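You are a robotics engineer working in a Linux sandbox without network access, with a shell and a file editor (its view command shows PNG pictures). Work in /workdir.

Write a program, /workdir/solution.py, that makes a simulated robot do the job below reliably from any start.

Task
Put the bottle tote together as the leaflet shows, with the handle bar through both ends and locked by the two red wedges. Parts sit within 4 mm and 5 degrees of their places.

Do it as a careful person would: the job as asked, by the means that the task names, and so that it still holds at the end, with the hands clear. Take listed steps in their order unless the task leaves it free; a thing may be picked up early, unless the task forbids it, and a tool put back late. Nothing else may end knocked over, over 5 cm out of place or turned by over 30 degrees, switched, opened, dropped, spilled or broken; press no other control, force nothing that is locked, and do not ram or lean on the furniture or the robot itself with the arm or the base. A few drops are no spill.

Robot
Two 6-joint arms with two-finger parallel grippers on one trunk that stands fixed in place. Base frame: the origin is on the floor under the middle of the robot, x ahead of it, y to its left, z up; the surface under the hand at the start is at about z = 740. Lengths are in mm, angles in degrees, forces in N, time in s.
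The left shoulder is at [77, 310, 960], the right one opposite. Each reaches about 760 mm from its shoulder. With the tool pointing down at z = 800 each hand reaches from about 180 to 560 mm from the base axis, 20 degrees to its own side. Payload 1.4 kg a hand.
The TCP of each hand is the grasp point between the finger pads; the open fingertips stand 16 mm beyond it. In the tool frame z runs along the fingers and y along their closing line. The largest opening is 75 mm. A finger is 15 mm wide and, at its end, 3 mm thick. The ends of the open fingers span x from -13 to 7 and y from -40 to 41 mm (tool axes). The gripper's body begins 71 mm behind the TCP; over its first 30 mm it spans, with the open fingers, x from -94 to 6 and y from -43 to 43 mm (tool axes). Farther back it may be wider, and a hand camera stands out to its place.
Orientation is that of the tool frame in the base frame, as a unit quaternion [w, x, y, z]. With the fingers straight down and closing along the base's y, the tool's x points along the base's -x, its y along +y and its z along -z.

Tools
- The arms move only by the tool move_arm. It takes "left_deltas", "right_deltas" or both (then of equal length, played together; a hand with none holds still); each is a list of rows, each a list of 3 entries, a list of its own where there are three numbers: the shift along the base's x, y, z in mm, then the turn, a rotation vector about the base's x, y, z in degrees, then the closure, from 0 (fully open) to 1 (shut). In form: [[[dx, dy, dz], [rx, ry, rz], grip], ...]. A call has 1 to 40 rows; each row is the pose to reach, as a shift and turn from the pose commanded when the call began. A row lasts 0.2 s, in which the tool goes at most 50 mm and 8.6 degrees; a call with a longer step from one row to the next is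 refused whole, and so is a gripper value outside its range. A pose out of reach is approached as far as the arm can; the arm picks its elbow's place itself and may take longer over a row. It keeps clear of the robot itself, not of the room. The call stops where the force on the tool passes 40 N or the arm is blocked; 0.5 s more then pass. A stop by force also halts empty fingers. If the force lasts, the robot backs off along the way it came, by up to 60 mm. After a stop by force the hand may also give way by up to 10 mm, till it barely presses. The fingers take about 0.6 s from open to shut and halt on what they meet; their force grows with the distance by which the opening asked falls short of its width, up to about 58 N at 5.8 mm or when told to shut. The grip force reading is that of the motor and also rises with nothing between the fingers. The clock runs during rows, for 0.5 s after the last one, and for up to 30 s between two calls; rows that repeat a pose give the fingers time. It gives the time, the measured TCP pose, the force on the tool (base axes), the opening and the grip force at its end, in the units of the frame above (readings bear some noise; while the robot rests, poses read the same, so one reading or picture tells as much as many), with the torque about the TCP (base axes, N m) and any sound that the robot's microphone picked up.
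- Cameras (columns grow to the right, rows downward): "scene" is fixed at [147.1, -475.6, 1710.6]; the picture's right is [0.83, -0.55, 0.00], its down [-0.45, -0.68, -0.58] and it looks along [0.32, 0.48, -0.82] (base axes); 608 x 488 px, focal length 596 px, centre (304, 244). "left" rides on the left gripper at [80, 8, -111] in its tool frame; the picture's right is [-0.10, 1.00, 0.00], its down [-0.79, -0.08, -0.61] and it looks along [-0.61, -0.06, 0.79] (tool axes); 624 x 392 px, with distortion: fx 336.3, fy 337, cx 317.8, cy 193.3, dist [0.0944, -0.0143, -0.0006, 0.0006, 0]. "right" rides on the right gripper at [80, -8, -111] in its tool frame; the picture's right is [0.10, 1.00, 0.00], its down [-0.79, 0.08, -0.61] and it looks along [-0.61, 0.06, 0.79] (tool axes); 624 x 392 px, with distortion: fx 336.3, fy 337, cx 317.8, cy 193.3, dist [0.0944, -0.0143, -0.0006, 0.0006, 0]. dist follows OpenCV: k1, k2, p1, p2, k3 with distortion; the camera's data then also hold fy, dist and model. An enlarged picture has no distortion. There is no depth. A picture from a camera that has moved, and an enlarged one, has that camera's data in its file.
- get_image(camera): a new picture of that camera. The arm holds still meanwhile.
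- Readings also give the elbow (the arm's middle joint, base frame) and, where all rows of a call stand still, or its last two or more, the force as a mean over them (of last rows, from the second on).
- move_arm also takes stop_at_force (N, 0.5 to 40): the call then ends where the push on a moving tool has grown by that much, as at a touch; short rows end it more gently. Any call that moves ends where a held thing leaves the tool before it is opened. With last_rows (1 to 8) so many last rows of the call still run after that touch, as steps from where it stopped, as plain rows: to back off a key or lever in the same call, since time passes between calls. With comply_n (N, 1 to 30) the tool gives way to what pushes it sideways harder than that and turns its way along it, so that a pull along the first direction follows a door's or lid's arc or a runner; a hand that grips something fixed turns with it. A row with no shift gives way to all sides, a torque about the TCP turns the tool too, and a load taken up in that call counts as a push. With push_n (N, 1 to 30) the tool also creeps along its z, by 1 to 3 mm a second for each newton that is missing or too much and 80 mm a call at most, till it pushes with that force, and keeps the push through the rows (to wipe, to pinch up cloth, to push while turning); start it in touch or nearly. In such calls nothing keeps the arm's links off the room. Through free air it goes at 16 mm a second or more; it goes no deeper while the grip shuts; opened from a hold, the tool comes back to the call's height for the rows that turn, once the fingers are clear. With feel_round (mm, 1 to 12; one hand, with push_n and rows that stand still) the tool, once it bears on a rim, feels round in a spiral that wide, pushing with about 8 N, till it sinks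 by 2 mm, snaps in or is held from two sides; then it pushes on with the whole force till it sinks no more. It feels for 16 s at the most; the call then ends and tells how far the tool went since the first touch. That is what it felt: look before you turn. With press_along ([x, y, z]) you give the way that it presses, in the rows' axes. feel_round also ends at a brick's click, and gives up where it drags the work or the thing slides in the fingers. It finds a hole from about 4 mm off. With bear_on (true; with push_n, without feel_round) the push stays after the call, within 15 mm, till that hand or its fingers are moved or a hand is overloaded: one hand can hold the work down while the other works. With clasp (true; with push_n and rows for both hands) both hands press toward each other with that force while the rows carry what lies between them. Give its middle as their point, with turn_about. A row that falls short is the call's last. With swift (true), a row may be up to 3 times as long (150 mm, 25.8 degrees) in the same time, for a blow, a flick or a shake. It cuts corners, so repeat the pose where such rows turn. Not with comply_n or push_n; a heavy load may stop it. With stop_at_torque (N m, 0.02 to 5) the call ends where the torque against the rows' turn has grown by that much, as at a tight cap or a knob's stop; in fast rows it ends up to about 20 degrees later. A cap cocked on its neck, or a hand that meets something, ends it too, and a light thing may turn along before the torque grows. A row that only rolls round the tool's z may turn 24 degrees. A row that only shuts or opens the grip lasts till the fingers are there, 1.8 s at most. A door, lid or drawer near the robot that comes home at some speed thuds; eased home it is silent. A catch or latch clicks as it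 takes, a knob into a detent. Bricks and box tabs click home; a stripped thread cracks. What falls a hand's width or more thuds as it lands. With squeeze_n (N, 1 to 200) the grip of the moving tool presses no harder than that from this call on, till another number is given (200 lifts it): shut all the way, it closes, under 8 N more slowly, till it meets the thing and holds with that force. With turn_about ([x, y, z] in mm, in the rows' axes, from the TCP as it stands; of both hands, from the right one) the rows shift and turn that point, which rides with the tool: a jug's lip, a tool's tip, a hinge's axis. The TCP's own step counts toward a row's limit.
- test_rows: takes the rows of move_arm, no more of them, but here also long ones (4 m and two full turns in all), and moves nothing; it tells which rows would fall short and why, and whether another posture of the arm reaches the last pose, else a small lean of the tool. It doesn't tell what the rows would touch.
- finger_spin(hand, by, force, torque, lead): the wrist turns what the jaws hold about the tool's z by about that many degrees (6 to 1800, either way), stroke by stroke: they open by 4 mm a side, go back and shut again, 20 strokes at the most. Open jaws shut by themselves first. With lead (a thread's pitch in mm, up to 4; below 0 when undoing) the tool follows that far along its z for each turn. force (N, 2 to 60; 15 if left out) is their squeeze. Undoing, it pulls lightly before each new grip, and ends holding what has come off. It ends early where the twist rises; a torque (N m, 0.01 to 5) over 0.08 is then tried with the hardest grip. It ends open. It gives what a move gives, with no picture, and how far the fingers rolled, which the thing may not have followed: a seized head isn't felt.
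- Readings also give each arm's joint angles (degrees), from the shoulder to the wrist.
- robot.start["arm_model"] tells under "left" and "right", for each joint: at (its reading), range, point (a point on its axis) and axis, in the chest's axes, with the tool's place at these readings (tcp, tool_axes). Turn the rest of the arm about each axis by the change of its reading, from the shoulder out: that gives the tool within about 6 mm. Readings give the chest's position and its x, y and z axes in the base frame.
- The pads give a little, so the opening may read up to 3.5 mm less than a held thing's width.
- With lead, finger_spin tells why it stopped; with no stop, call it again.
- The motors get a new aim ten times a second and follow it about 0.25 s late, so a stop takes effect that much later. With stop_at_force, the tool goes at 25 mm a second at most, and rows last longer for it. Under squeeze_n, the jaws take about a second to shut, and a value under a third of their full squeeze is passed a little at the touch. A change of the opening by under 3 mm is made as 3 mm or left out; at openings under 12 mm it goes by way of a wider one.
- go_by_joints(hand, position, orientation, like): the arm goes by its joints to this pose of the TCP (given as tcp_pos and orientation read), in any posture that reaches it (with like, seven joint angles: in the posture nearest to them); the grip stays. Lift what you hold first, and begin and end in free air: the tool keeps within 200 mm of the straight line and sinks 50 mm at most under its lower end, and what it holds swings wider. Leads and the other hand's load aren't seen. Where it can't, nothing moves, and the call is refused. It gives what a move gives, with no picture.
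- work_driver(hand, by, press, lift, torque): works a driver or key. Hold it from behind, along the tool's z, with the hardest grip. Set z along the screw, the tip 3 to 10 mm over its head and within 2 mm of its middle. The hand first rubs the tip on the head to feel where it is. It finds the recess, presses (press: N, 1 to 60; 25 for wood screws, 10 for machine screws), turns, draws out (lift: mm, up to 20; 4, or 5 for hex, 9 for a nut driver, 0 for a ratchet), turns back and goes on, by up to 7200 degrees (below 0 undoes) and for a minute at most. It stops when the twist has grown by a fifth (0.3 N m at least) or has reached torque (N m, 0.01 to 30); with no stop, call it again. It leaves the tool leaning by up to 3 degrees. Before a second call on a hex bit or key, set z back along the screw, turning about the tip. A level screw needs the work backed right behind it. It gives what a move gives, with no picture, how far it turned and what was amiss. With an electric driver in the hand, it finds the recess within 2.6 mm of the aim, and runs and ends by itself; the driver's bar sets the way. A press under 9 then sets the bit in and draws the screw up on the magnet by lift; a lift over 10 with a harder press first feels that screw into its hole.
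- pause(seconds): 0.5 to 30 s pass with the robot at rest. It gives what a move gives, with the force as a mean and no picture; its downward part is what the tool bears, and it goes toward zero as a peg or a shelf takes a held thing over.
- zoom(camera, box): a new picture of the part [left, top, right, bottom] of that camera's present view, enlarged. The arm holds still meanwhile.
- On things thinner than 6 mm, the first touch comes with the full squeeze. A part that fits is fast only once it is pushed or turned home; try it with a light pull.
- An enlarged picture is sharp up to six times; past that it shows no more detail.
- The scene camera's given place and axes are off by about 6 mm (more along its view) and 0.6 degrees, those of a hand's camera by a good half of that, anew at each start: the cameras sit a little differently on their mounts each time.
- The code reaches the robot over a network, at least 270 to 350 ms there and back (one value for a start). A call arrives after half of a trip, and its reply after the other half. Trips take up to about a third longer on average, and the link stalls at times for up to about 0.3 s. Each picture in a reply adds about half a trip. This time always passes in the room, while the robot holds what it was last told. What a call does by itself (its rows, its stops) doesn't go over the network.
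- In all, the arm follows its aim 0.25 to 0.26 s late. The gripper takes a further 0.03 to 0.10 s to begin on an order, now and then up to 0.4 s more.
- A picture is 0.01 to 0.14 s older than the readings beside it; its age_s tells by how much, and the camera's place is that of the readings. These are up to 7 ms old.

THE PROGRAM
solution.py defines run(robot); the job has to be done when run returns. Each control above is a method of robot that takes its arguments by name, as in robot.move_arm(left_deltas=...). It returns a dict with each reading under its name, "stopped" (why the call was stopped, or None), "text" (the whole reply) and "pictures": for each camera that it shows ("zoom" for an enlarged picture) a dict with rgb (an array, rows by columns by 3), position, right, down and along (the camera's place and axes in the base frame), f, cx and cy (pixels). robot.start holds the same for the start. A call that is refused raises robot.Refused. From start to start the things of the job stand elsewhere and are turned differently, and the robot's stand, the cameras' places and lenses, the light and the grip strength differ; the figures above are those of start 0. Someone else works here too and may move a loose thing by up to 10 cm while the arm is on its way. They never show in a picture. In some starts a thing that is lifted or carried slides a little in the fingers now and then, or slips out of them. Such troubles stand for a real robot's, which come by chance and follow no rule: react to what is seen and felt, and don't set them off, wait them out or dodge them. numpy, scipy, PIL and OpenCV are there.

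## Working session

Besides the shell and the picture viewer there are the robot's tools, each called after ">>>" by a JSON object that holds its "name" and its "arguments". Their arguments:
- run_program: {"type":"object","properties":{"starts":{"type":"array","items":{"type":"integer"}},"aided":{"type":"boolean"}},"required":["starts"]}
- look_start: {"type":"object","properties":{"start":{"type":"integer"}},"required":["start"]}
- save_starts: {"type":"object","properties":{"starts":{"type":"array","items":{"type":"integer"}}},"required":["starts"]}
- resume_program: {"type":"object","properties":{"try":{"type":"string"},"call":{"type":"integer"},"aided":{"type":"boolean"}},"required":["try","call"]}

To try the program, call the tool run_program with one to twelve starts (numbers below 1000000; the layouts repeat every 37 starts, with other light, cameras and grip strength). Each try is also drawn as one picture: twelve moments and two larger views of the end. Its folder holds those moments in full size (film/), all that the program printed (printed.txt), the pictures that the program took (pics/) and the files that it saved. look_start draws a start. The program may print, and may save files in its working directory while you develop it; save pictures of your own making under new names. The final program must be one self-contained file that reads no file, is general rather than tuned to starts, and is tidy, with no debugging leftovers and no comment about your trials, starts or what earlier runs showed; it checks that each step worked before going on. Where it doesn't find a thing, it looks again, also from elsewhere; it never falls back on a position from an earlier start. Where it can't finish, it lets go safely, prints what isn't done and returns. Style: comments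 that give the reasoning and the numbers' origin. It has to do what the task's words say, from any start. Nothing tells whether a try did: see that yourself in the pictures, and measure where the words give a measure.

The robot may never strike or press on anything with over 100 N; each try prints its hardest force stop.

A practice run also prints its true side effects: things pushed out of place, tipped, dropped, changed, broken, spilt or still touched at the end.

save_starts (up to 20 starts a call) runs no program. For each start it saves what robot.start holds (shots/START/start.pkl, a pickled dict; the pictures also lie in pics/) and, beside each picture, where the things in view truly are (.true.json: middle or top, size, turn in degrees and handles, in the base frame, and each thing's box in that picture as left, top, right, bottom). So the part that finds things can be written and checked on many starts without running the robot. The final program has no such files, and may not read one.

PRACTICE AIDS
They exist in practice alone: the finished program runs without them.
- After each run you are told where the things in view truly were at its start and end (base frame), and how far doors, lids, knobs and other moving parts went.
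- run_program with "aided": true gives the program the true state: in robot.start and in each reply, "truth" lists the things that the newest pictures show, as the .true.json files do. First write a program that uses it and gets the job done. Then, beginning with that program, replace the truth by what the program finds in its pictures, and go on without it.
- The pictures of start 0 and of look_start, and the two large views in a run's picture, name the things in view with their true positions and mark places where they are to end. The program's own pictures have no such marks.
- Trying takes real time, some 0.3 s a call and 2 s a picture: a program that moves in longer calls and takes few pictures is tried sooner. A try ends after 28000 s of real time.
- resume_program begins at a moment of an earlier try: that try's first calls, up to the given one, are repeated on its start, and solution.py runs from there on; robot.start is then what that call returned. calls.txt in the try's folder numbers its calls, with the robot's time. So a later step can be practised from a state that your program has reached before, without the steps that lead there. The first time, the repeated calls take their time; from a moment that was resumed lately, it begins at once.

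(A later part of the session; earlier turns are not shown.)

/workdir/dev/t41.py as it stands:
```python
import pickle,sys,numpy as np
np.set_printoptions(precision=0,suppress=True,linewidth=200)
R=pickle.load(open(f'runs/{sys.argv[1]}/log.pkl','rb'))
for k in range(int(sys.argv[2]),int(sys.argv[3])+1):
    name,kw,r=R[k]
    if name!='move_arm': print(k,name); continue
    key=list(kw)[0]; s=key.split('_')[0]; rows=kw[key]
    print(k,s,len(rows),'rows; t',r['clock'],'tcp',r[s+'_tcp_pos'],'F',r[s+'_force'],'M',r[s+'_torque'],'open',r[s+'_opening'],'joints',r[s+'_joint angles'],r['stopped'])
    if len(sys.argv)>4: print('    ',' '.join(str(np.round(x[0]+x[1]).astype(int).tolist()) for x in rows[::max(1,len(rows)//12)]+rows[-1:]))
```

```bash
cd /workdir; export OMP_NUM_THREADS=1; ls runs/020_start47 | head -40; ls runs/020_start47/film; sed -n 36,50p runs/020_start47/calls.txt | cut -c1-220; python3 dev/t41.py 020_start47 38 48
```

```text
L003.jpg
L005.jpg
L007.jpg
L010.jpg
L012.jpg
L015.jpg
L017.jpg
L020.jpg
L023.jpg
L026.jpg
L034.jpg
L041.jpg
L053.jpg
L060.jpg
L067.jpg
L086.jpg
calls.txt
film
film.png
log.pkl
log.txt
pics
printed.txt
solution.py
state_030.pkl
state_041.pkl
state_043.pkl
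state_045.pkl
state_047.pkl
state_053.pkl
state_060.pkl
state_067.pkl
state_070.pkl
state_072.pkl
state_074.pkl
state_076.pkl
state_078.pkl
state_080.pkl
state_086.pkl
state_089.pkl
00_0s.png
01_16s.png
02_34s.png
03_59s.png
04_77s.png
05_94s.png
06_135s.png
07_174s.png
08_218s.png
09_267s.png
10_316s.png
11_375s.png
36 135.2 s move_arm
37 136.7 s move_arm
38 138.3 s move_arm
39 140.6 s move_arm
40 141.0 s get_image
41 141.6 s zoom
42 153.0 s move_arm
43 155.6 s move_arm
44 158.7 s move_arm
45 161.2 s move_arm
46 164.4 s move_arm
47 167.0 s move_arm
48 173.7 s move_arm
49 180.7 s move_arm
50 181.1 s zoom
38 left 3 rows; t 138.3 tcp [435.3, 369.2, 848.6] F [-0.5, 1.3, -0.1] M [-0.01, -0.04, 0.0] open 11.7 joints [-16.0, 9.1, 0.0, 150.5, -37.4, 75.5, -5.5] None
39 left 7 rows; t 140.6 tcp [435.7, 368.5, 885.6] F [0.2, 0.8, -1.8] M [0.01, 0.04, -0.03] open 11.7 joints [-15.9, 0.5, 0.0, 147.3, -25.7, 75.8, -5.3] None
40 get_image
41 zoom
42 left 30 rows; t 153.0 tcp [474.5, -33.0, 940.7] F [-0.4, 2.8, 5.6] M [0.36, -0.36, 0.12] open 11.7 joints [50.8, 29.4, 0.0, 97.8, -0.8, 139.3, 32.0] None
43 left 9 rows; t 155.6 tcp [533.0, 88.6, 960.2] F [1.1, -0.7, -1.6] M [-0.02, 0.01, 0.0] open 11.7 joints [31.9, 19.2, 0.0, 108.5, -8.7, 119.0, 14.5] None
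44 left 9 rows; t 158.7 tcp [470.3, -41.7, 934.7] F [-0.4, 0.9, 3.9] M [0.19, -0.28, 0.04] open 11.7 joints [51.1, 29.6, 0.0, 98.1, -0.9, 136.8, 33.8] None
45 left 8 rows; t 161.2 tcp [523.6, 67.7, 949.9] F [0.4, -0.5, -2.1] M [-0.02, 0.0, 0.0] open 11.7 joints [34.9, 21.0, 0.0, 107.5, -7.4, 121.1, 17.2] None
46 left 9 rows; t 164.4 tcp [472.1, -42.2, 938.8] F [0.0, 2.8, 6.1] M [0.19, 0.08, -0.05] open 11.7 joints [51.0, 29.4, 0.0, 97.9, -1.1, 136.8, 33.4] None
47 left 9 rows; t 167.0 tcp [519.9, 60.0, 944.9] F [-0.2, 0.1, -2.0] M [-0.03, 0.04, 0.02] open 11.7 joints [36.0, 21.8, 0.0, 107.1, -7.0, 121.9, 18.3] None
48 left 23 rows; t 173.7 tcp [326.3, 139.6, 926.5] F [-0.2, 0.2, -0.4] M [0.04, 0.0, -0.01] open 11.7 joints [7.0, -1.3, 0.0, 132.2, 24.2, 32.3, -35.9] None
```

```bash
cd /workdir; cat src/60_eyes.py
```

```text
# ---------------------------------------------------------------------------
# What the robot knows of its bench, and how it keeps that true.
# ---------------------------------------------------------------------------

BOARD_HEIGHT = 755                                    # the table's 740 mm and the board's 15
PARKED = np.array([62, 0, 0, 80, 0, 0.0])             # of the left arm: swung out beside the table
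IN_FINGERS = doubt((2.5, 1, 2.5), (1, 2.5, 1))        # in tool axes: the pads fix a part in three ways only
IN_JOINT = doubt((0.5, 0.5, 0.2), (0.7, 0.5, 0.4))    # a seated part may shift and rock within its play
IN_FRAME = doubt((0.3, 0.3, 0.02), (0.02, 0.02, 0.15))  # the floor has 1 mm of room in its frame
LYING = doubt((3, 3, 1), (2, 2, 2))


def ball(centre, radius):
    return centre + radius * np.vstack([np.eye(3), -np.eye(3)])


class Bench:
    def __init__(self, robot):
        self.robot = robot
        self.floor = Body("floor", FLOOR)
        self.fixtures = [self.floor] + [Body("fixture", solid) for solid in (BOARD, HOLDERS, TABLE, PROPS)]
        self.parts = [Body(name, solid, T) for name, (solid, T) in STORED.items()]
        self.jobs = leaflet()
        self.trunk = Body("trunk", TRUNK)
        self.arms = [Arm(robot, side, self.trunk.T) for side in SHOULDERS]
        self.robot_bodies = [self.trunk] + self.arms[0].bodies + self.arms[1].bodies
        picture = robot.start["pictures"]["scene"]
        self.scene = Camera("scene", placement(picture), self.trunk, picture)

    @property
    def bodies(self):
        return self.fixtures + [part for part in self.parts if not part.lost]

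    @property
    def seated(self):
        return [job.part for job in self.jobs if job.part and not job.part.lost]

    @property
    def holder(self):
        return next((arm for arm in self.arms if arm.load), None)

    def to_seat(self, part, job):
        """The step that would put the part exactly in its place."""
        return min((step_between(part.T, self.floor.T @ seat, part.centre) for seat in job.seats), key=np.linalg.norm)

    def other(self, arm):
        return self.arms[arm is self.arms[0]]

    def obstacles(self, without=None, arm=None):
        """All that stands on the bench; for an arm that is to move, also the other arm and its load."""
        bodies = [self.trunk] + [body for body in self.bodies if body is not without and body.parent is None]
        if arm:
            other = self.other(arm)
            bodies += other.bodies + [other.load] * (other.load not in (None, without))
        return Obstacles([(body.solid, body.T) for body in bodies])

    # -- moving about ---------------------------------------------------------

    def travel(self, arm, angles, opening=None, margin=Route.MARGIN):
        if leeway(angles) <= 0:
            raise Trouble(f"the {arm.side} arm can't reach there")
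        widest = arm.opening if arm.load or opening is None else max(opening, arm.opening)
        obstacles = self.obstacles(arm=arm)
        for share in (1, 0.7, 0.45):
            rows = Route(arm, angles, widest, obstacles, share * margin).rows()
            if rows:
                return arm.fly(rows, opening)
        raise Trouble(f"there is no free way for the {arm.side} arm")

    def go_to_first(self, arm, choices, margin):
        """Take an empty hand to the cheapest of some (cost, joint angles) that it can get to; whether it did."""
        for _, angles in sorted(choices, key=lambda choice: choice[0])[:3]:
            with suppress(Trouble):
                self.travel(arm, angles, WIDE_OPEN, margin)
                return True
        return False

    def parked(self, arm):
        return PARKED * (1 if arm.side == "left" else -1, 1, 1, 1, 1, 1)

    def park(self, arm):
        if not arm.load and np.abs(arm.angles - self.parked(arm)).max() > 5:
            self.travel(arm, self.parked(arm), margin=35)

    # -- looking --------------------------------------------------------------

    def picture(self, camera, around=None):
        """A list of one new view, enlarged to the given points; none if they can't be seen."""
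        if around is None:
            picture = self.robot.get_image(camera=camera.name)["pictures"][camera.name]
        else:
            window = camera.window(around)
            if window is None:
                return []
            picture = self.robot.zoom(camera=camera.name, box=window)["pictures"]["zoom"]
        return [View(camera, picture, self.robot_bodies)]

    def place_camera(self, arm, view, steady):
        """Put the hand where its view matches the steady bodies; the covariance of that, or None if it doesn't."""
        start, best = arm.local, (0, arm.local, None, 0)
        for wider in (0, 1.5, 3.5):
            arm.local = start
            fit = Fit([view], self.bodies, {arm: arm.doubt() + doubt(1.6 * wider, 0.4 * wider)}, steady)
            count, share = fit.support()
            # A wide search finds chance matches too, so it has to do much better.
            if count >= max(1.15 * best[0], 40 if wider else 20) and share >= (0.55 if wider else 0.35):
                best = (count, arm.local, fit.cover, wider)
            if share > 0.7 or fit.sought() < 50:
                break
        _, arm.local, cover, wider = best
        arm.distrust(wider)
        return cover

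    def follow(self, part, views, fit):
        """Look farther for a seated part whose edges the fit misses; whether it was found to lean or to have moved."""
        count, share = fit.support([part])
        if share > 0.6 or fit.sought([part]) < 20:
            return False
        before = part.T
        spread = doubt_about(part.T, doubt((1.5, 1.5, 0.8), (5, 0.7, 1)), part.centre)
        found, share = Fit(views, fit.bodies, {part: spread}, [part]).support()
        if found > 1.25 * count + 5 and share > 0.6:
            return True
        part.T = before
        return False

    def look(self, arms, around=None, part=None, spread=None, thorough=False):
        """Take pictures and bring the hands, the tote and a sought part (with its covariance) up to date."""
        for job in self.jobs:
            if job.part in self.seated:
                # Gravity settles a part on its seat; without this pull the errors of many looks would add up.
                pull = self.to_seat(job.part, job) * (0.2, 0.2, 0.6, 0.2, 0.2, 0.2)
                job.part.T = moved(job.part.T, pull, job.part.centre)
        bodies = self.bodies
        steady = [body for body in bodies if body is not part and body.parent is None]
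        expected = {arm: arm.local for arm in arms}
        views, free, placed, sure = [], {}, {}, []
        for arm in arms:
            own = self.picture(arm.camera, around) if around is not None else []
            if not own or not arm.sighted and own[0].f > 1.3 * arm.camera.whole.f:
                own = self.picture(arm.camera) + own
            cover = self.place_camera(arm, own[0], steady)
            free[arm] = arm.doubt()
            placed[arm] = free[arm] if cover is None else 4 * cover
            sure += [arm] * (cover is not None)
            views += own
        if around is not None:
            eye = self.scene.T[:3, 3]
            if (cast(eye, around - eye, self.robot_bodies)[0] > 1).mean() > 0.4:
                views += self.picture(self.scene, around)
                free[self.scene] = doubt(0.3, 0.02)
        if self.seated:
            free.update({self.floor: IN_FRAME, **{other: IN_JOINT for other in self.seated}})
        if part:
            seek(part, spread, views, bodies, placed, thorough)
            free[part] = spread
        wanted = steady + [part]
        fit = Fit(views, bodies, free, wanted, search=False, expected=expected)
        if sure and any([self.follow(other, views, fit) for other in self.seated if other is not part]):
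            fit = Fit(views, bodies, free, wanted, search=False, expected=expected)
        fit.learn_tints()
        for arm in arms:
            if arm in sure or part and self.shown(part, fit):
                arm.learn(fit.doubt_of(arm))
            else:
                arm.refresh()
        if sure:
            for other in self.parts:
                # It should be in plain view and isn't there: it has been knocked or moved.
                other.lost |= other in steady and fit.sought([other]) >= 30 and fit.support([other])[1] < 0.25
        return fit

    def shown(self, part, fit):
        """Whether the fit's pictures bear out that the part is where it is believed to be, and it has room there."""
        count, share = fit.support([part])
        inside = apply(part.T, part.solid.filling[:200])
        overlap = sum((body.solid.distance(apply(inv(body.T), inside)) < -1).mean() for body in fit.bodies if body is not part)
        return count >= 6 and share >= 0.6 and overlap < 0.2

    def find_board(self):
        """Place the robot and the scene camera relative to the board."""
        given = self.scene.local
        for attempt in range(3):
            self.trunk.T, self.scene.local = np.eye(4), given
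            view, = self.picture(self.scene)
            for stand in likely_stands(view, self.bodies, BOARD_HEIGHT):
                self.scene.local, self.trunk.pivot = given, inv(stand)[:3, 3]
                self.stand_at(stand)
                fit = Fit([view], self.bodies, {self.trunk: doubt((12, 12, 2), (0.01, 0.01, 2)), self.scene: doubt(7, 0.6)})
                count, share = fit.support()
                if count >= 60 and share >= 0.4:
                    self.stand_at(self.trunk.T)
                    fit.learn_tints()
                    return
            # The arms may hide the board: raise them and swing them out, further each time.
            for arm in self.arms:
                out = self.parked(arm) * (1 + attempt / 3, 1, 1, 1, 1, 1) - 15 * np.eye(6)[1]
                raised = np.r_[arm.angles[0], out[1:]]
                arm.move(np.vstack([np.linspace(arm.angles, raised, 12)[1:], np.linspace(raised, out, 20)]))
        raise DeadEnd("the board with the tote's parts isn't to be seen")

    def stand_at(self, T):
        self.trunk.T = T
        for arm in self.arms:
            arm.stand = T
            arm.refresh()

    def overview(self, arm, focus):
        """A picture from well above the focus, from where the arm's errors are least known; a list of one or none."""
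        obstacles, choices = self.obstacles(arm=arm), []
        for angles in vantages(arm, focus, (300, 380), steepest=0.6)[:40]:
            with arm.imagined_at(angles):
                news = np.linalg.slogdet(arm.doubt())[1]
                high = arm.T[2, 3] > 130  # above whatever may lie about
            if high and obstacles.gap(arm.shape(angles, WIDE_OPEN), 50) >= 50:
                choices.append((np.linalg.norm((angles - arm.angles) * Arm.LEVERS) / 400 - news, angles))
        if not self.go_to_first(arm, choices, 45):
            return []
        fit = self.look([arm])
        return [fit.views[0].frozen()] if arm.sighted else []

    def survey(self):
        """Get to know both arms' errors from a few pictures each, and see where every part is."""
        self.find_board()
        views = []
        for arm, side in zip(self.arms, (1, -1)):
            for focus in ((0, 200), (30, 300), (0, 60), (0, 280), (40, 160)):
                views += self.overview(arm, np.array([focus[0], side * focus[1], 20]))
            self.park(arm)
        overhead = [view for y in (-280, 0, 280) for view in self.picture(self.scene, ball(np.array([30, y, 30]), 170))]
        Fit(overhead, self.bodies, {self.scene: doubt(3, 0.2)}).learn_tints()
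        views += [view.frozen() for view in overhead]
        Fit(views, self.bodies, {self.floor: doubt((1, 1, 0.1), (0.05, 0.05, 0.4))}, [self.floor])
        # A part that no view can show is taken to be in its holder; it is looked at before it is touched.
        fits = [Fit(views, self.bodies, {part: LYING}, [part]) for part in self.parts]
        for part, fit in zip(self.parts, fits):
            part.lost |= fit.sought() >= 16 and not (self.shown(part, fit) and fit.weakest(part)[1] > 0.5)
        for part in self.parts:
            if part.lost:
                self.find(part, views)

    def spot(self, part, views, least):
        """Whether the views show the least share of a lost part's edges, where it last was or where its colour is.

        It stays lost as long as they leave its distance open, as a far camera does on its own."""
        def guesses():
            yield [last]
            yield likely_poses(part.solid, views, self.bodies)

        def along(T, mm, roll):
            axis = part.solid.long_axis
            return doubt_about(pose(turn=T[:3, :3]), doubt(mm + mm * axis, np.maximum(mm / 2, roll * axis)), np.zeros(3))

        bodies, last = self.bodies + [part], part.T
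        for poses in guesses():
            rough = []
            for part.T in poses:
                for mm, roll in ((7, 12), (5, 5), (2, 2))[part.T is last:]:
                    fit = Fit(views, bodies, {part: along(part.T, mm, roll)}, [part])
                rough.append((2 * fit.support()[0] - fit.sought(), len(rough), part.T))
            fits = []
            for _, _, part.T in sorted(rough, reverse=True)[:3]:
                fit = seek(part, along(part.T, 2, 2), views, bodies, thorough=True)
                count, share = fit.support()
                if share > least and count >= 10 + part.solid.radius / 6 and self.shown(part, fit):
                    fits.append(fit)
            if fits:
                part.T = best = max(fits, key=lambda fit: fit.score).pose
                part.lost = np.diag(Fit(views, bodies, {part: doubt(15, 15)}, [part], search=False).cover)[:3].max() > 3.5 ** 2
                part.T = best
                return True
        part.T = last
        return False

    def views_of(self, focus):
        """New views of a place on the table from every camera that is free."""
        views = []
        for arm in sorted(self.arms, key=lambda arm: np.linalg.norm(arm.links(arm.angles)[0][:3, 3] - focus)):
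            if not arm.load:
                self.park(self.other(arm))
                views += self.overview(arm, focus)
        return views + [view.frozen() for view in self.picture(self.scene, ball(focus, 220))]

    def find(self, part, views=()):
        """Search for a lost part: in the given views, then around where it was last seen, then all over the table."""
        views, places = list(views), [part.centre] * 2 + list(box((0, -160, 130), (0, -300, 300), (0,)))
        for attempt in range(len(places) + 3):
            # At a part's true pose some 90 % of its edges are found, in deep shadow 70 %.
            if views and self.spot(part, views[-14:], 0.72 if attempt < 3 else 0.6):
                places.insert(0, part.centre)
            if not part.lost or not places:
                break
            views += self.views_of(places.pop(0) * (1, 1, 0))
        return not part.lost

    def post_watcher(self, worker, sweep, angles, focus, mates=(), elsewhere=False):
        """Put the free hand where its camera adds the most to what the others see of the worker's load and its mates.

        sweep: the joint angles through which the worker will go; angles: those at which it matters."""
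        watcher, part = self.other(worker), worker.load
        sweep = Obstacles([placed for row in sweep for placed in worker.shape(row, WIDE_OPEN / 2)
                           + [(part.solid, worker.links(row)[-1] @ part.local)]])
        frames = [watcher.camera, worker.camera, part, *mates]
        weights = np.r_[np.zeros(12), np.tile(np.diag(doubt(1, 1.3)), 1 + len(mates))]  # a degree is 1.3 mm at a joint

        def news(camera):
            """About every 25 mm of a clear edge is a measurement to 0.2 mm, or to half a pixel of the enlargement."""
            view = copy.copy(camera.whole)
            view.screens = self.robot_bodies
            marks = Marks(view, self.bodies, self.bodies)
            slopes = marks.slopes(frames) / marks.scale[:, None]
            worth = (np.linalg.norm(marks.span, axis=1) / marks.scale / 25 * np.where(marks.alike, 0.25, 1)
                     * (np.linalg.norm(marks.point - focus, axis=1) < 170) / (0.2 ** 2 + (0.22 / marks.scale) ** 2))
            return slopes.T * worth @ slopes

        obstacles, choices = self.obstacles(), []
        with worker.imagined_at(angles):
            known = inv(block_diag(doubt(2, 0.4), doubt(2, 0.4), doubt(2, 2), *[IN_JOINT] * len(mates))) + news(worker.camera)
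            for row in vantages(watcher, focus, (230, 300, 400)):
                shape = watcher.shape(row, WIDE_OPEN)
                if elsewhere and np.linalg.norm(shape[2][1][:3, 3] - watcher.T[:3, 3]) < 110:
                    continue
                if len(choices) < 70 and sweep.gap(shape, 35) >= 35 and obstacles.gap(shape, 30) >= 30:
                    with watcher.imagined_at(row):
                        left = np.diag(inv(known + news(watcher.camera) + news(self.scene))) @ weights
                    choices.append((left, row))
        if self.go_to_first(watcher, choices, 28):
            return [watcher]
        self.park(watcher)
        return []
```

```bash
cd /workdir; export OMP_NUM_THREADS=1; cat src/50_plan.py; cat dev/state.py
```

```text
# ---------------------------------------------------------------------------
# Planning.  Costs are rough marks for risk: a few for a cramped, stretched or
# lopsided grasp, five for passing the part to the other hand.
# ---------------------------------------------------------------------------

BACK = 60           # mm along the fingers at which the open hand stands ready, if its reach allows
HANDOVER_COST = 5


def backed(T, by=BACK):
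    return T @ pose(-by * Z)


class Grasps:
    """Tool poses in a part's frame at which the pads lie flat on it, with their widths and costs."""

    # Points in the tool's x-z plane: the pad, the finger behind it, and what has to stay off the part.
    PAD = [(x, z) for z, back in ((14, -3), (10, -5), (5, -8), (0, -11), (-5, -15)) for x in (back, 5)]
    SHANK = [(-25, -14), (-10, -14), (6, -14)]
    HAND = [(7, -25), (-15, -25), (-38, -25), (-55, -38), (-75, -48), (-98, -50), (40, -106), (68, -93), (108, -93)]

    def __init__(self, poses, widths, costs, inside=False):
        self.poses, self.widths, self.costs, self.inside = poses, widths, costs, inside

    @classmethod
    def of(cls, solid):
        return cls(*(np.concatenate(column) for column in zip(*(cls._across(solid, axis) for axis in range(3)))))

    @classmethod
    def _across(cls, solid, axis):
        u, v = (axis + 1) % 3, (axis + 2) % 3
        U, V, N = np.eye(3)[[u, v, axis]]
        low, size = solid.corners.min(0), solid.size
        # Maps of where the two fingers would meet the part, by rays from so far away that they are parallel.
        cells = np.mgrid[-0.5:size[u] + 1, -0.5:size[v] + 1]
        flat = (cells[0] + low[u])[..., None] * U + (cells[1] + low[v])[..., None] * V
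        faces = []
        for side in (1, -1):
            origin = solid.centre + side * 1e7 * N
            faces.append((1 - solid.hit(origin, flat.reshape(-1, 3) - origin)[0]).reshape(cells[0].shape) * side * origin[axis])
        # Sites for the fingertips, closer together towards the part's edges, where room is short.
        even = [np.linspace(-1, 1, 2 * int(size[k] / np.clip(size[k] / 14, 2, 8) / 2) + 1) for k in (u, v)]
        sites = box(*(1.3 * t - 0.3 * t ** 3 for t in even), (0,))[:, :2] * (size[[u, v]] / 2 - 1.5) + size[[u, v]] / 2
        found = []
        for angle in np.radians(np.arange(0, 360, 10)):
            for flip in (1, -1):
                z = np.cos(angle) * U + np.sin(angle) * V
                R = np.c_[np.cross(flip * N, z), flip * N, z]
                tcp = sites - 9 * z[[u, v]]
                points = tcp[:, None] + np.array(cls.PAD + cls.SHANK + cls.HAND) @ R[[u, v]][:, [0, 2]].T
                cell = np.clip(np.floor(points).astype(int) + 1, 0, np.subtract(cells[0].shape, 1))
                heights = np.array([face[cell[..., 0], cell[..., 1]] for face in faces])
                pads, rest = len(cls.PAD), len(cls.PAD + cls.SHANK)
                outer = heights[..., :rest].max(2)
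                touch = (heights[..., :pads] > outer[..., None] - 0.5).all(0).mean(1)
                good = (touch >= 0.4) & (outer.sum(0) < 70) & np.isinf(heights[0, :, rest:]).all(1)
                poses = np.tile(pose(turn=R), (good.sum(), 1, 1))
                poses[:, (u, v), 3] = tcp[good] + low[[u, v]]
                poses[:, axis, 3] = (outer[0, good] - outer[1, good]) / 2
                found.append((poses, outer.sum(0)[good], 5 * (1 - touch[good]) ** 2))
        return [np.concatenate(column) for column in zip(*found)]

    @classmethod
    def in_notches(cls, solid):
        """For a plate that lies flat and is too wide or hemmed in: the shut fingertips are spread in a notch."""
        found = []
        for (x, low, high, width), side, flip, lean in product(NOTCHES[solid], (1, -1), (1, -1), np.radians(range(-30, 31, 10))):
            z = side * np.cos(lean) * Y + np.sin(lean) * Z
            # The lower corner of the 11 mm wide tips stays 1.8 mm short of the plate's far face.
            depth = solid.size[1] / 2 - 1.8 - 5.5 * abs(np.sin(lean))
            for along in np.linspace(low + 6, high - 6, 7):
                T = pose((x, side * depth, along), np.c_[np.cross(flip * X, z), flip * X, z]) @ pose((-1, 0, -16))
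                found.append((T, width - 7.8, 2 * abs(lean)))  # 7.8 mm: both fingers at the notch's rim
        return cls(*map(np.array, zip(*found)), inside=True)

    @classmethod
    def on_top(cls, part):
        """For dragging a part: the shut fingertips, slanting any way, just above the middle of its upper side."""
        eye, offsets = apply(part.T, part.solid.filling.mean(0)) + 1e5 * Z, box(*[(-0.3, 0, 0.3)] * 2, (0,))
        rays = part.solid.radius * offsets - 1e5 * Z
        reach = cast(eye, rays, [part])[0]
        found = []
        for R in Rotation.random(2000, random_state=1).as_matrix():
            tip = min(FINGERS[0].corners @ R.T, FINGERS[1].corners @ R.T, key=lambda corners: corners[:, 2].min())
            found += [(inv(part.T) @ pose(eye + far * ray + 3 * Z - tip[tip[:, 2].argmin()], R), 0,
                       20 * np.linalg.norm(offset) + 6 * (1 + R[2, 2]))
                      for far, ray, offset in zip(reach, rays, offsets) if R[2, 2] < -0.25 and np.isfinite(far)]
        return cls(*map(np.array, zip(*found)), inside=True)

    @classmethod
    def held_by(cls, arm):
        return cls(inv(arm.load.local)[None], np.array([arm.opening + 1]), np.zeros(1), arm.asked > arm.opening)

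    def grip(self, arm, index, cost):
        return Grip(arm, self.poses[index], self.widths[index], self.inside, cost)

    def shunning(self, failed):
        """The same grasps, dearer the more often one like them has failed."""
        return Grasps(self.poses, self.widths, self.costs + 6 * sum(self.near(T, 20, 25) for T in failed), self.inside)

    def near(self, other, mm, degrees):
        return ((np.linalg.norm(self.poses[:, :3, 3] - other[:3, 3], axis=1) < mm)
                & ((self.poses[:, :3, :3] * other[:3, :3]).sum((1, 2)) > 1 + 2 * np.cos(np.radians(degrees))))


def posture_cost(arm, T, least=3):
    """Marks for coming close to a joint's limit; endless with less than so many degrees to spare."""
    spare = leeway(arm.angles_for(T))
    return np.where(spare >= least, 7 / np.maximum(spare, 3), np.inf)


def lopsidedness(solid, T, grasps):
    """Marks for how far the part's weight hangs to the side of the pads."""
    lever = (solid.filling.mean(0) - grasps[..., :3, 3]) @ np.swapaxes(T[..., :3, :3], -1, -2)
    return np.linalg.norm(lever[..., :2], axis=-1) / 45 + np.linalg.norm(lever, axis=-1) / 150


class Action:
    """Taking a part up or, run backwards, putting it in.  The hand is open at path[0] and shut along the rest."""

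    def __init__(self, part, path, obstacles, rooms, cost, way=None):
        self.part, self.path, self.rooms, self.cost, self.way = part, path, rooms, cost, way
        self.with_part, self.without_part = obstacles

    def guess(self, arm, grasps, least):
        """For all grasps at once: the cost of the posture, and that of being cramped as far as a rough test tells."""
        ajar = -grasps.widths.min() if grasps.inside else min(self.rooms)
        stages = [(self.path[0], 0, ajar), (self.path[-1], 0, 0), (self.path[0], BACK / 2, ajar)]
        stages += [(T, 0, 0) for T in self.path[1:-1]]
        posture, room = np.zeros(len(grasps.costs)), np.full(len(grasps.costs), 10.0)
        for sparseness in (12, 2):
            for T, by, wider in stages:
                still = np.flatnonzero(np.isfinite(posture) & (room > 0))
                hands = backed(T @ grasps.poses[still], by)
                if sparseness == 12:
                    posture[still] = np.maximum(posture[still], posture_cost(arm, hands, least))
                    still, hands = still[np.isfinite(posture[still])], hands[np.isfinite(posture[still])]
                aside = hands[:, None, :3, 1] * (grasps.widths[still, None, None] + wider) / 2
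                for solid, side in ((PALM, 0), (FINGERS[0], 1), (FINGERS[1], -1)):
                    points = np.vstack([solid.corners, solid.skin[::sparseness]]) @ hands[:, :3, :3].transpose(0, 2, 1)
                    gaps = self.without_part.rough_gaps(points + hands[:, None, :3, 3] + side * aside)
                    room[still] = np.minimum(room[still], gaps.min(1) + 1.5)
        cramp = np.where(room > 0, 8 / np.maximum(room, 1), np.inf)
        return self.cost + lopsidedness(self.part.solid, self.path[0], grasps.poses) + posture, cramp

    def test(self, grip, least):
        """The cost of being cramped, with the opening and the distance to stand back that are the least so."""
        arm, grasp, width = grip.arm, grip.grasp, grip.width

        def gap(obstacles, T, opening):
            angles = arm.angles_for(T)
            return obstacles.gap(arm.shape(angles, opening), 18) if leeway(angles) > 0 else -9

        best = (-9, 0, 0, 0)
        for opening in {grip.ajar(room) for room in self.rooms}:
            room = 10
            for back in BACK * np.arange(6) / 4:
                here = gap(self.with_part, backed(self.path[0] @ grasp, back), opening)
                room = min(room, here)
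                if room < max(least, best[0]):
                    break
                # The hand gets to where it stands back, and leaves it, by a free route, which needs more room.
                if back >= BACK / 2:
                    best = max(best, (min(room, here - 7), -abs(back - BACK), opening, back))
        room = best[0]
        for T in self.path[1:]:
            room = min(room, gap(self.without_part, T @ grasp, width)) if room >= least else room
        return (8 / max(room, 1) if room >= least else np.inf), *best[2:]


class Options:
    """The grasps with which an arm can do one of some actions.  The slow tests are made only when asked for."""

    def __init__(self, arm, grasps, actions, degrees=3, mm=1):
        """degrees and mm: the least to spare at the joints' limits and around the hand."""
        self.arm, self.grasps, self.actions, self.mm = arm, grasps, actions, mm
        self.bases, self.cramps = np.stack([action.guess(arm, grasps, degrees) for action in actions], 1)
        self.bases += grasps.costs / 2  # a grasp counts twice: for taking and for putting
        self.guess, self.known = (self.bases + self.cramps).min(0), {}

    def grip(self, index):
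        """The cheapest grip with a grasp; its cost is endless if none will do."""
        if index not in self.known:
            best = self.grasps.grip(self.arm, index, np.inf)
            for k in np.argsort(self.bases[:, index] + self.cramps[:, index]):
                if self.bases[k, index] + self.cramps[k, index] < best.cost:
                    cramp, *clearances = self.actions[k].test(best, self.mm)
                    if self.bases[k, index] + cramp < best.cost:
                        best.cost, best.action = self.bases[k, index] + cramp, self.actions[k]
                        best.opening, best.back = clearances
            self.known[index] = best
        return self.known[index]

    def shortlist(self, count):
        """Cheap grips that differ from one another."""
        cost, grips = self.guess.copy(), []
        for _ in range(700):
            index = cost.argmin()
            if np.isinf(cost[index]) or len(grips) == count:
                break
            grip = self.grip(index)
            if grip.cost < cost[index] + 0.5:
                grips.append(grip)
                cost[self.grasps.near(grip.grasp, self.actions[0].part.solid.radius / 4, 35)] = np.inf
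            else:
                # Its close neighbours will hardly do better.
                alike = self.grasps.near(grip.grasp, 3, 5)
                cost[alike] = np.maximum(cost[alike], grip.cost)
        return grips


class Grip:
    """An arm with a grasp, and what it does with it, if anything besides passing the part on."""

    def __init__(self, arm, grasp, width, inside, cost=0):
        self.arm, self.grasp, self.width, self.inside, self.cost = arm, grasp, width, inside, cost
        self.action, self.opening, self.back = None, self.ajar(16), BACK

    def ajar(self, room):
        """The opening with which the fingers come and go."""
        return 0 if self.inside else min(self.width + room, WIDE_OPEN)

    def in_the_air(self):
        return Grip(self.arm, self.grasp, self.width, self.inside)


def one_hand_plan(taking, putting, limit):
    """The cheapest grasp that serves for both, as its cost and its first grip."""
    guess, best = taking.guess + putting.guess, (limit, None)
    for _ in range(900):
        index = guess.argmin()
        if guess[index] >= best[0]:
            break
        cost = putting.grip(index).cost
        if np.isfinite(cost):
            cost += taking.grip(index).cost
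        guess[taking.grasps.near(taking.grasps.poses[index], 1 if np.isfinite(cost) else 4, 5)] = np.inf
        if cost < best[0]:
            best = (cost, taking.grip(index))
    return best


MEETING_TURNS = Rotation.random(500, random_state=1).as_matrix()


def meeting(solid, giver, taker, obstacles):
    """The cost and the part's pose for passing it on in front of the robot."""
    def apart(shape):
        """The least gap between the two while one holds the part and the other comes or goes."""
        return min(Obstacles(shape(a, 0)).gap(sum((shape(b, by) for by in (0, BACK / 2, BACK)), []), 25)
                   for a, b in (grips, grips[::-1]))

    grips = giver.in_the_air(), taker.in_the_air()
    room = apart(lambda grip, by: hand_at(backed(grip.grasp, by), grip.opening))
    if room < 8:
        return np.inf, None
    # Clear of the trunk's platform, and no higher than the hands can point down.
    places = box((280, 330, 380), (-120, -40, 40, 120), (920, 980, 1040))
    poses = np.tile(np.eye(4), (len(places), len(MEETING_TURNS), 1, 1))
    poses[..., :3, :3], poses[..., :3, 3] = MEETING_TURNS, places[:, None]
    poses = giver.arm.stand @ poses.reshape(-1, 4, 4) @ pose(-solid.centre)
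    cost = np.full(len(poses), 50 / room - 2)
    for grip, by in ((giver, 0), (taker, 0), (giver, BACK), (taker, BACK)):
        cost += (posture_cost(grip.arm, backed(poses @ grip.grasp, by), 6) + lopsidedness(solid, poses, grip.grasp) / 2) / 2
        poses, cost = poses[np.isfinite(cost)], cost[np.isfinite(cost)]
    for index in np.argsort(cost)[:80]:
        def shape(grip, by):
            return grip.arm.shape(grip.arm.angles_for(backed(poses[index] @ grip.grasp, by)), grip.opening)

        whole = sum((shape(grip, by) for grip in grips for by in (0, BACK)), [(solid, poses[index])])
        if obstacles.gap(whole, 30) >= 30 and apart(shape) >= room - 1:
            return cost[index], poses[index]
    return np.inf, None


def relay_plan(solid, firsts, lasts, spares, obstacles, limit):
    """The cheapest chain of grips with one or two handovers: its cost, first two grips and their meeting."""
    chains = [(a, b) for a in firsts for b in lasts if a.arm is not b.arm]
    chains += [(a, b, c) for a in firsts for c in lasts for b in spares if a.arm is c.arm is not b.arm]
    meetings, best = {}, (limit, None)
    for least, _, grips in sorted((sum(grip.cost for grip in grips) + HANDOVER_COST * (len(grips) - 1), k, grips)
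                                  for k, grips in enumerate(chains)):
        if least + 1 >= best[0] or len(meetings) > 1200:
            break
        for pair in zip(grips, grips[1:]):
            if pair not in meetings:
                meetings[pair] = meeting(solid, *pair, obstacles)
            least += meetings[pair][0]
            if least >= best[0]:
                break
        else:
            best = (least, (*grips[:2], meetings[grips[:2]][1]))
    return best


class Route:
    """A way through the air for an arm and its load: a roadmap in joint space whose edges are tested on demand."""

    MARGIN = 18  # mm; less only near the ends, where the hand may be in a tight spot

    def __init__(self, arm, goal, opening, obstacles, margin=MARGIN):
        self.arm, self.opening, self.obstacles, self.margin = arm, opening, obstacles, margin
        self.ends = np.array([arm.angles, goal])
        self.end_gaps = np.array([self.gap(angles) for angles in self.ends])

    def gap(self, angles):
        shape = self.arm.shape(angles, self.opening)
        gap = 60
        if self.arm.load:
            load = (self.arm.load.solid, shape[2][1] @ self.arm.load.local)
            upper_arm, T = shape[3]
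            gap = min(gap, upper_arm.distance(apply(inv(T) @ load[1], load[0].skin)).min())
            shape.append(load)
        return self.obstacles.gap(shape, gap)

    def length(self, a, b):
        return np.linalg.norm((a - b) * Arm.LEVERS, axis=-1)

    def spare(self, angles):
        wanted = self.end_gaps - 1.5 + 0.12 * np.maximum(self.length(self.ends, angles) - 60, 0)
        return self.gap(angles) - min(self.margin, wanted.min())

    def clear(self, a, b):
        length, done = self.length(a, b), 0
        if length > 60 and self.spare((a + b) / 2) < 0:
            return False
        while done < length:
            spare = self.spare(a + (b - a) * done / length)
            if spare < 0:
                return False
            done += 0.8 * spare + 7
        return True

    def costs(self, nodes):
        """For each two nodes, the length of the way between them.  A load is best carried low and well within the
        arms' reach, and a wedge not over the tote, out of which no finger could fetch it: other ways count for more."""
        lengths = self.length(nodes[:, None], nodes)
        if self.arm.load:
            spots = np.array([apply(self.arm.links(node)[-1] @ self.arm.load.local, self.arm.load.pivot) for node in nodes])
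            # Between nodes the load swings round the shoulder: as complex numbers, the logarithms change evenly.
            shoulder, trunk = self.arm.links(nodes[0])[0][:2, 3] @ (1, 1j), self.arm.stand[:2, 3] @ (1, 1j)
            logs, shares = np.log(spots[:, :2] @ (1, 1j) - shoulder), np.linspace(0.03, 0.97, 16)[:, None, None]
            flat = shoulder + np.exp(shares * logs + (1 - shares) * logs[:, None])
            over_tote = np.clip(125 - np.maximum(-flat.real, abs(flat.imag) + 10), 0, 40) / 40 * (self.arm.load.solid is WEDGE)
            astray = np.clip(abs((flat - trunk).real - 440) - 150, 0, 60) / 60
            lengths *= 1 + (spots[:, 2] + spots[:, 2:]) / 500 + (8 * over_tote + 5 * astray).mean(0)
        return lengths + 25  # 25: what a corner is worth

    def waypoints(self, count):
        """Ways out of the two ends, mostly upwards or backwards; and places between them, higher up or nearer by."""
        def middles():
            return self.ends[0] + RANDOM.random((count, 1)) * (self.ends[1] - self.ends[0])

        exits = np.array([self.arm.links(angles)[-1] for angles in self.ends])[RANDOM.integers(2, size=count)]
        out = unit(RANDOM.random((count, 1)) * Z - RANDOM.random((count, 1)) ** 2 * exits[:, :3, 2]
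                   + RANDOM.normal(size=(count, 3)) * RANDOM.random((count, 1)) ** 2)
        exits[:, :3, 3] += out * RANDOM.uniform(20, 220, (count, 1))
        nearer = np.array([shifted(self.arm.links(angles)[-1], RANDOM.uniform((-280, 0, -30), (0, 0, 90))) for angles in middles()])
        higher = middles() + RANDOM.normal(size=(count, 6)) * (12, 14, 12, 20, 15, 20) - (0, 14, 0, 0, 0, 0)
        nodes = np.vstack([self.arm.angles_for(exits), self.arm.angles_for(nearer), higher])
        return np.clip(np.nan_to_num(nodes, nan=-62), LIMITS[:, 0] + 2, LIMITS[:, 1] - 2)

    def corners(self):
        if not self.arm.load and self.clear(*self.ends):
            return self.ends
        for count in (50, 120):
            nodes = np.vstack([self.ends] + [node for node in self.waypoints(count) if self.spare(node) > 0])
            costs, tested = self.costs(nodes), set()
            for _ in range(12 * count):
                total, previous = dijkstra(costs, indices=0, return_predecessors=True)
                if np.isinf(total[1]):
                    break
                path = [1]
                while path[-1]:
                    path.append(previous[path[-1]])
                for edge in map(frozenset, zip(path, path[1:])):
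                    i, j = edge
                    if edge not in tested and not self.clear(nodes[i], nodes[j]):
                        costs[i, j] = costs[j, i] = np.inf
                        break
                    tested.add(edge)
                else:
                    return self.eased(nodes[path[::-1]])
        return []

    def eased(self, corners):
        """Move the corners about, wherever that makes the way clearly cheaper."""
        for k in list(range(1, len(corners) - 1)) * (80 if self.arm.load else 10):
            before, old, after = corners[k - 1:k + 2]
            new = old + RANDOM.random() ** 2 * (before + RANDOM.random() * (after - before) - old)
            new += RANDOM.normal(size=6) * RANDOM.uniform(10, 70) / Arm.LEVERS
            was, would_be = self.costs(np.array([before, after, old, new]))[:2, 2:].sum(0)
            if would_be < was - 25 and leeway(new) > 2 and self.spare(new) > 0 and self.clear(before, new) and self.clear(after, new):
                corners[k] = new
        return corners

    def rows(self):
        """Slow near obstacles and corners, since the soft joints stray from a fast path."""
        rows, corners = [], self.corners()
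        for a, b in zip(corners, corners[1:]):
            length, done = self.length(a, b) + 1e-6, 0
            while done < length:
                room = self.gap(a + (b - a) * done / length)
                done = min(length, done + np.clip(min(0.9 * room, 12 + 0.6 * min(done, length - done)), 7, 42))
                rows.append(a + (b - a) * done / length)
        return rows


def _sight_turns():
    """Tool orientations, by direction of sight and spin about it, that show a thing above the fingertips."""
    directions = Rotation.from_euler("ZY", [(round_, 90 + down) for round_ in range(0, 360, 20)
                                            for down in (12, 25, 40, 55, 72)], degrees=True).as_matrix()
    # The fingertips begin 30 degrees off the tool's z, and the picture 8 degrees off it.
    spins = Rotation.from_euler("ZY", [(spin, 22) for spin in range(0, 360, 30)], degrees=True).as_matrix()
    return directions[:, None] @ spins, directions[:, :, 2]


SIGHT_TURNS, SIGHT_LINES = _sight_turns()


def vantages(arm, focus, distances, steepest=0):
    """Joint angles from which the hand's camera looks at the focus, one for each direction and distance."""
    found = []
    for distance in distances:
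        poses = np.tile(np.eye(4), (*SIGHT_TURNS.shape[:2], 1, 1))
        poses[..., :3, :3] = SIGHT_TURNS
        poses[..., :3, 3] = focus - distance * SIGHT_LINES[:, None] - SIGHT_TURNS @ arm.mount[:3, 3]
        angles = arm.angles_for(poses[-SIGHT_LINES[:, 2] >= steepest])
        spare = np.minimum(leeway(angles), 12) + RANDOM.random(angles.shape[:2])
        found += [row[k] for row, k, best in zip(angles, spare.argmax(1), spare.max(1)) if best > 5]
    return [found[k] for k in RANDOM.permutation(len(found))]


from fake import *
import glob
def restore(a, state):
    named = {p.name: p for p in a.parts}
    a.trunk.pivot, a.scene.local, a.scene.tint, a.floor.T = state['pivot'], state['scene'], state['tint'], state['floor']
    for arm, (fields, tint, load) in zip(a.arms, state['arms']):
        vars(arm).update({k: v for k, v in fields.items() if k in vars(arm)}, lag=np.zeros(6))
        arm.camera.tint, arm.load = tint, named.get(load)
    a.stand_at(state['trunk'])
    for name, (local, side) in state['parts'].items():
        named[name].local, named[name].parent = local, next((arm for arm in a.arms if arm.side == side), None)
    for n in named: named[n].lost = n in state['lost']
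    for job, n in zip(a.jobs, state['jobs']): job.part = named.get(n)
def load_state(run,n=None):
    f=sorted(glob.glob(f'/workdir/runs/{run}/state_*.pkl'))[-1] if n is None else f'/workdir/runs/{run}/state_{n:03d}.pkl'
    st=pickle.load(open(f,'rb')); r=Fake(); a=Blind(r); a.watch=False; restore(a,st)
    for arm in a.arms:
        r.T[arm.side]=arm.aim=arm.reading
        x,y,z,w=Rotation.from_matrix(arm.reading[:3,:3]).as_quat()
        r.st.update({arm.side+'_tcp_pos':arm.reading[:3,3],arm.side+'_orientation':[w,x,y,z],arm.side+'_opening':arm.opening})
        if arm.load: r.width[arm.side]=arm.opening
    return a
```

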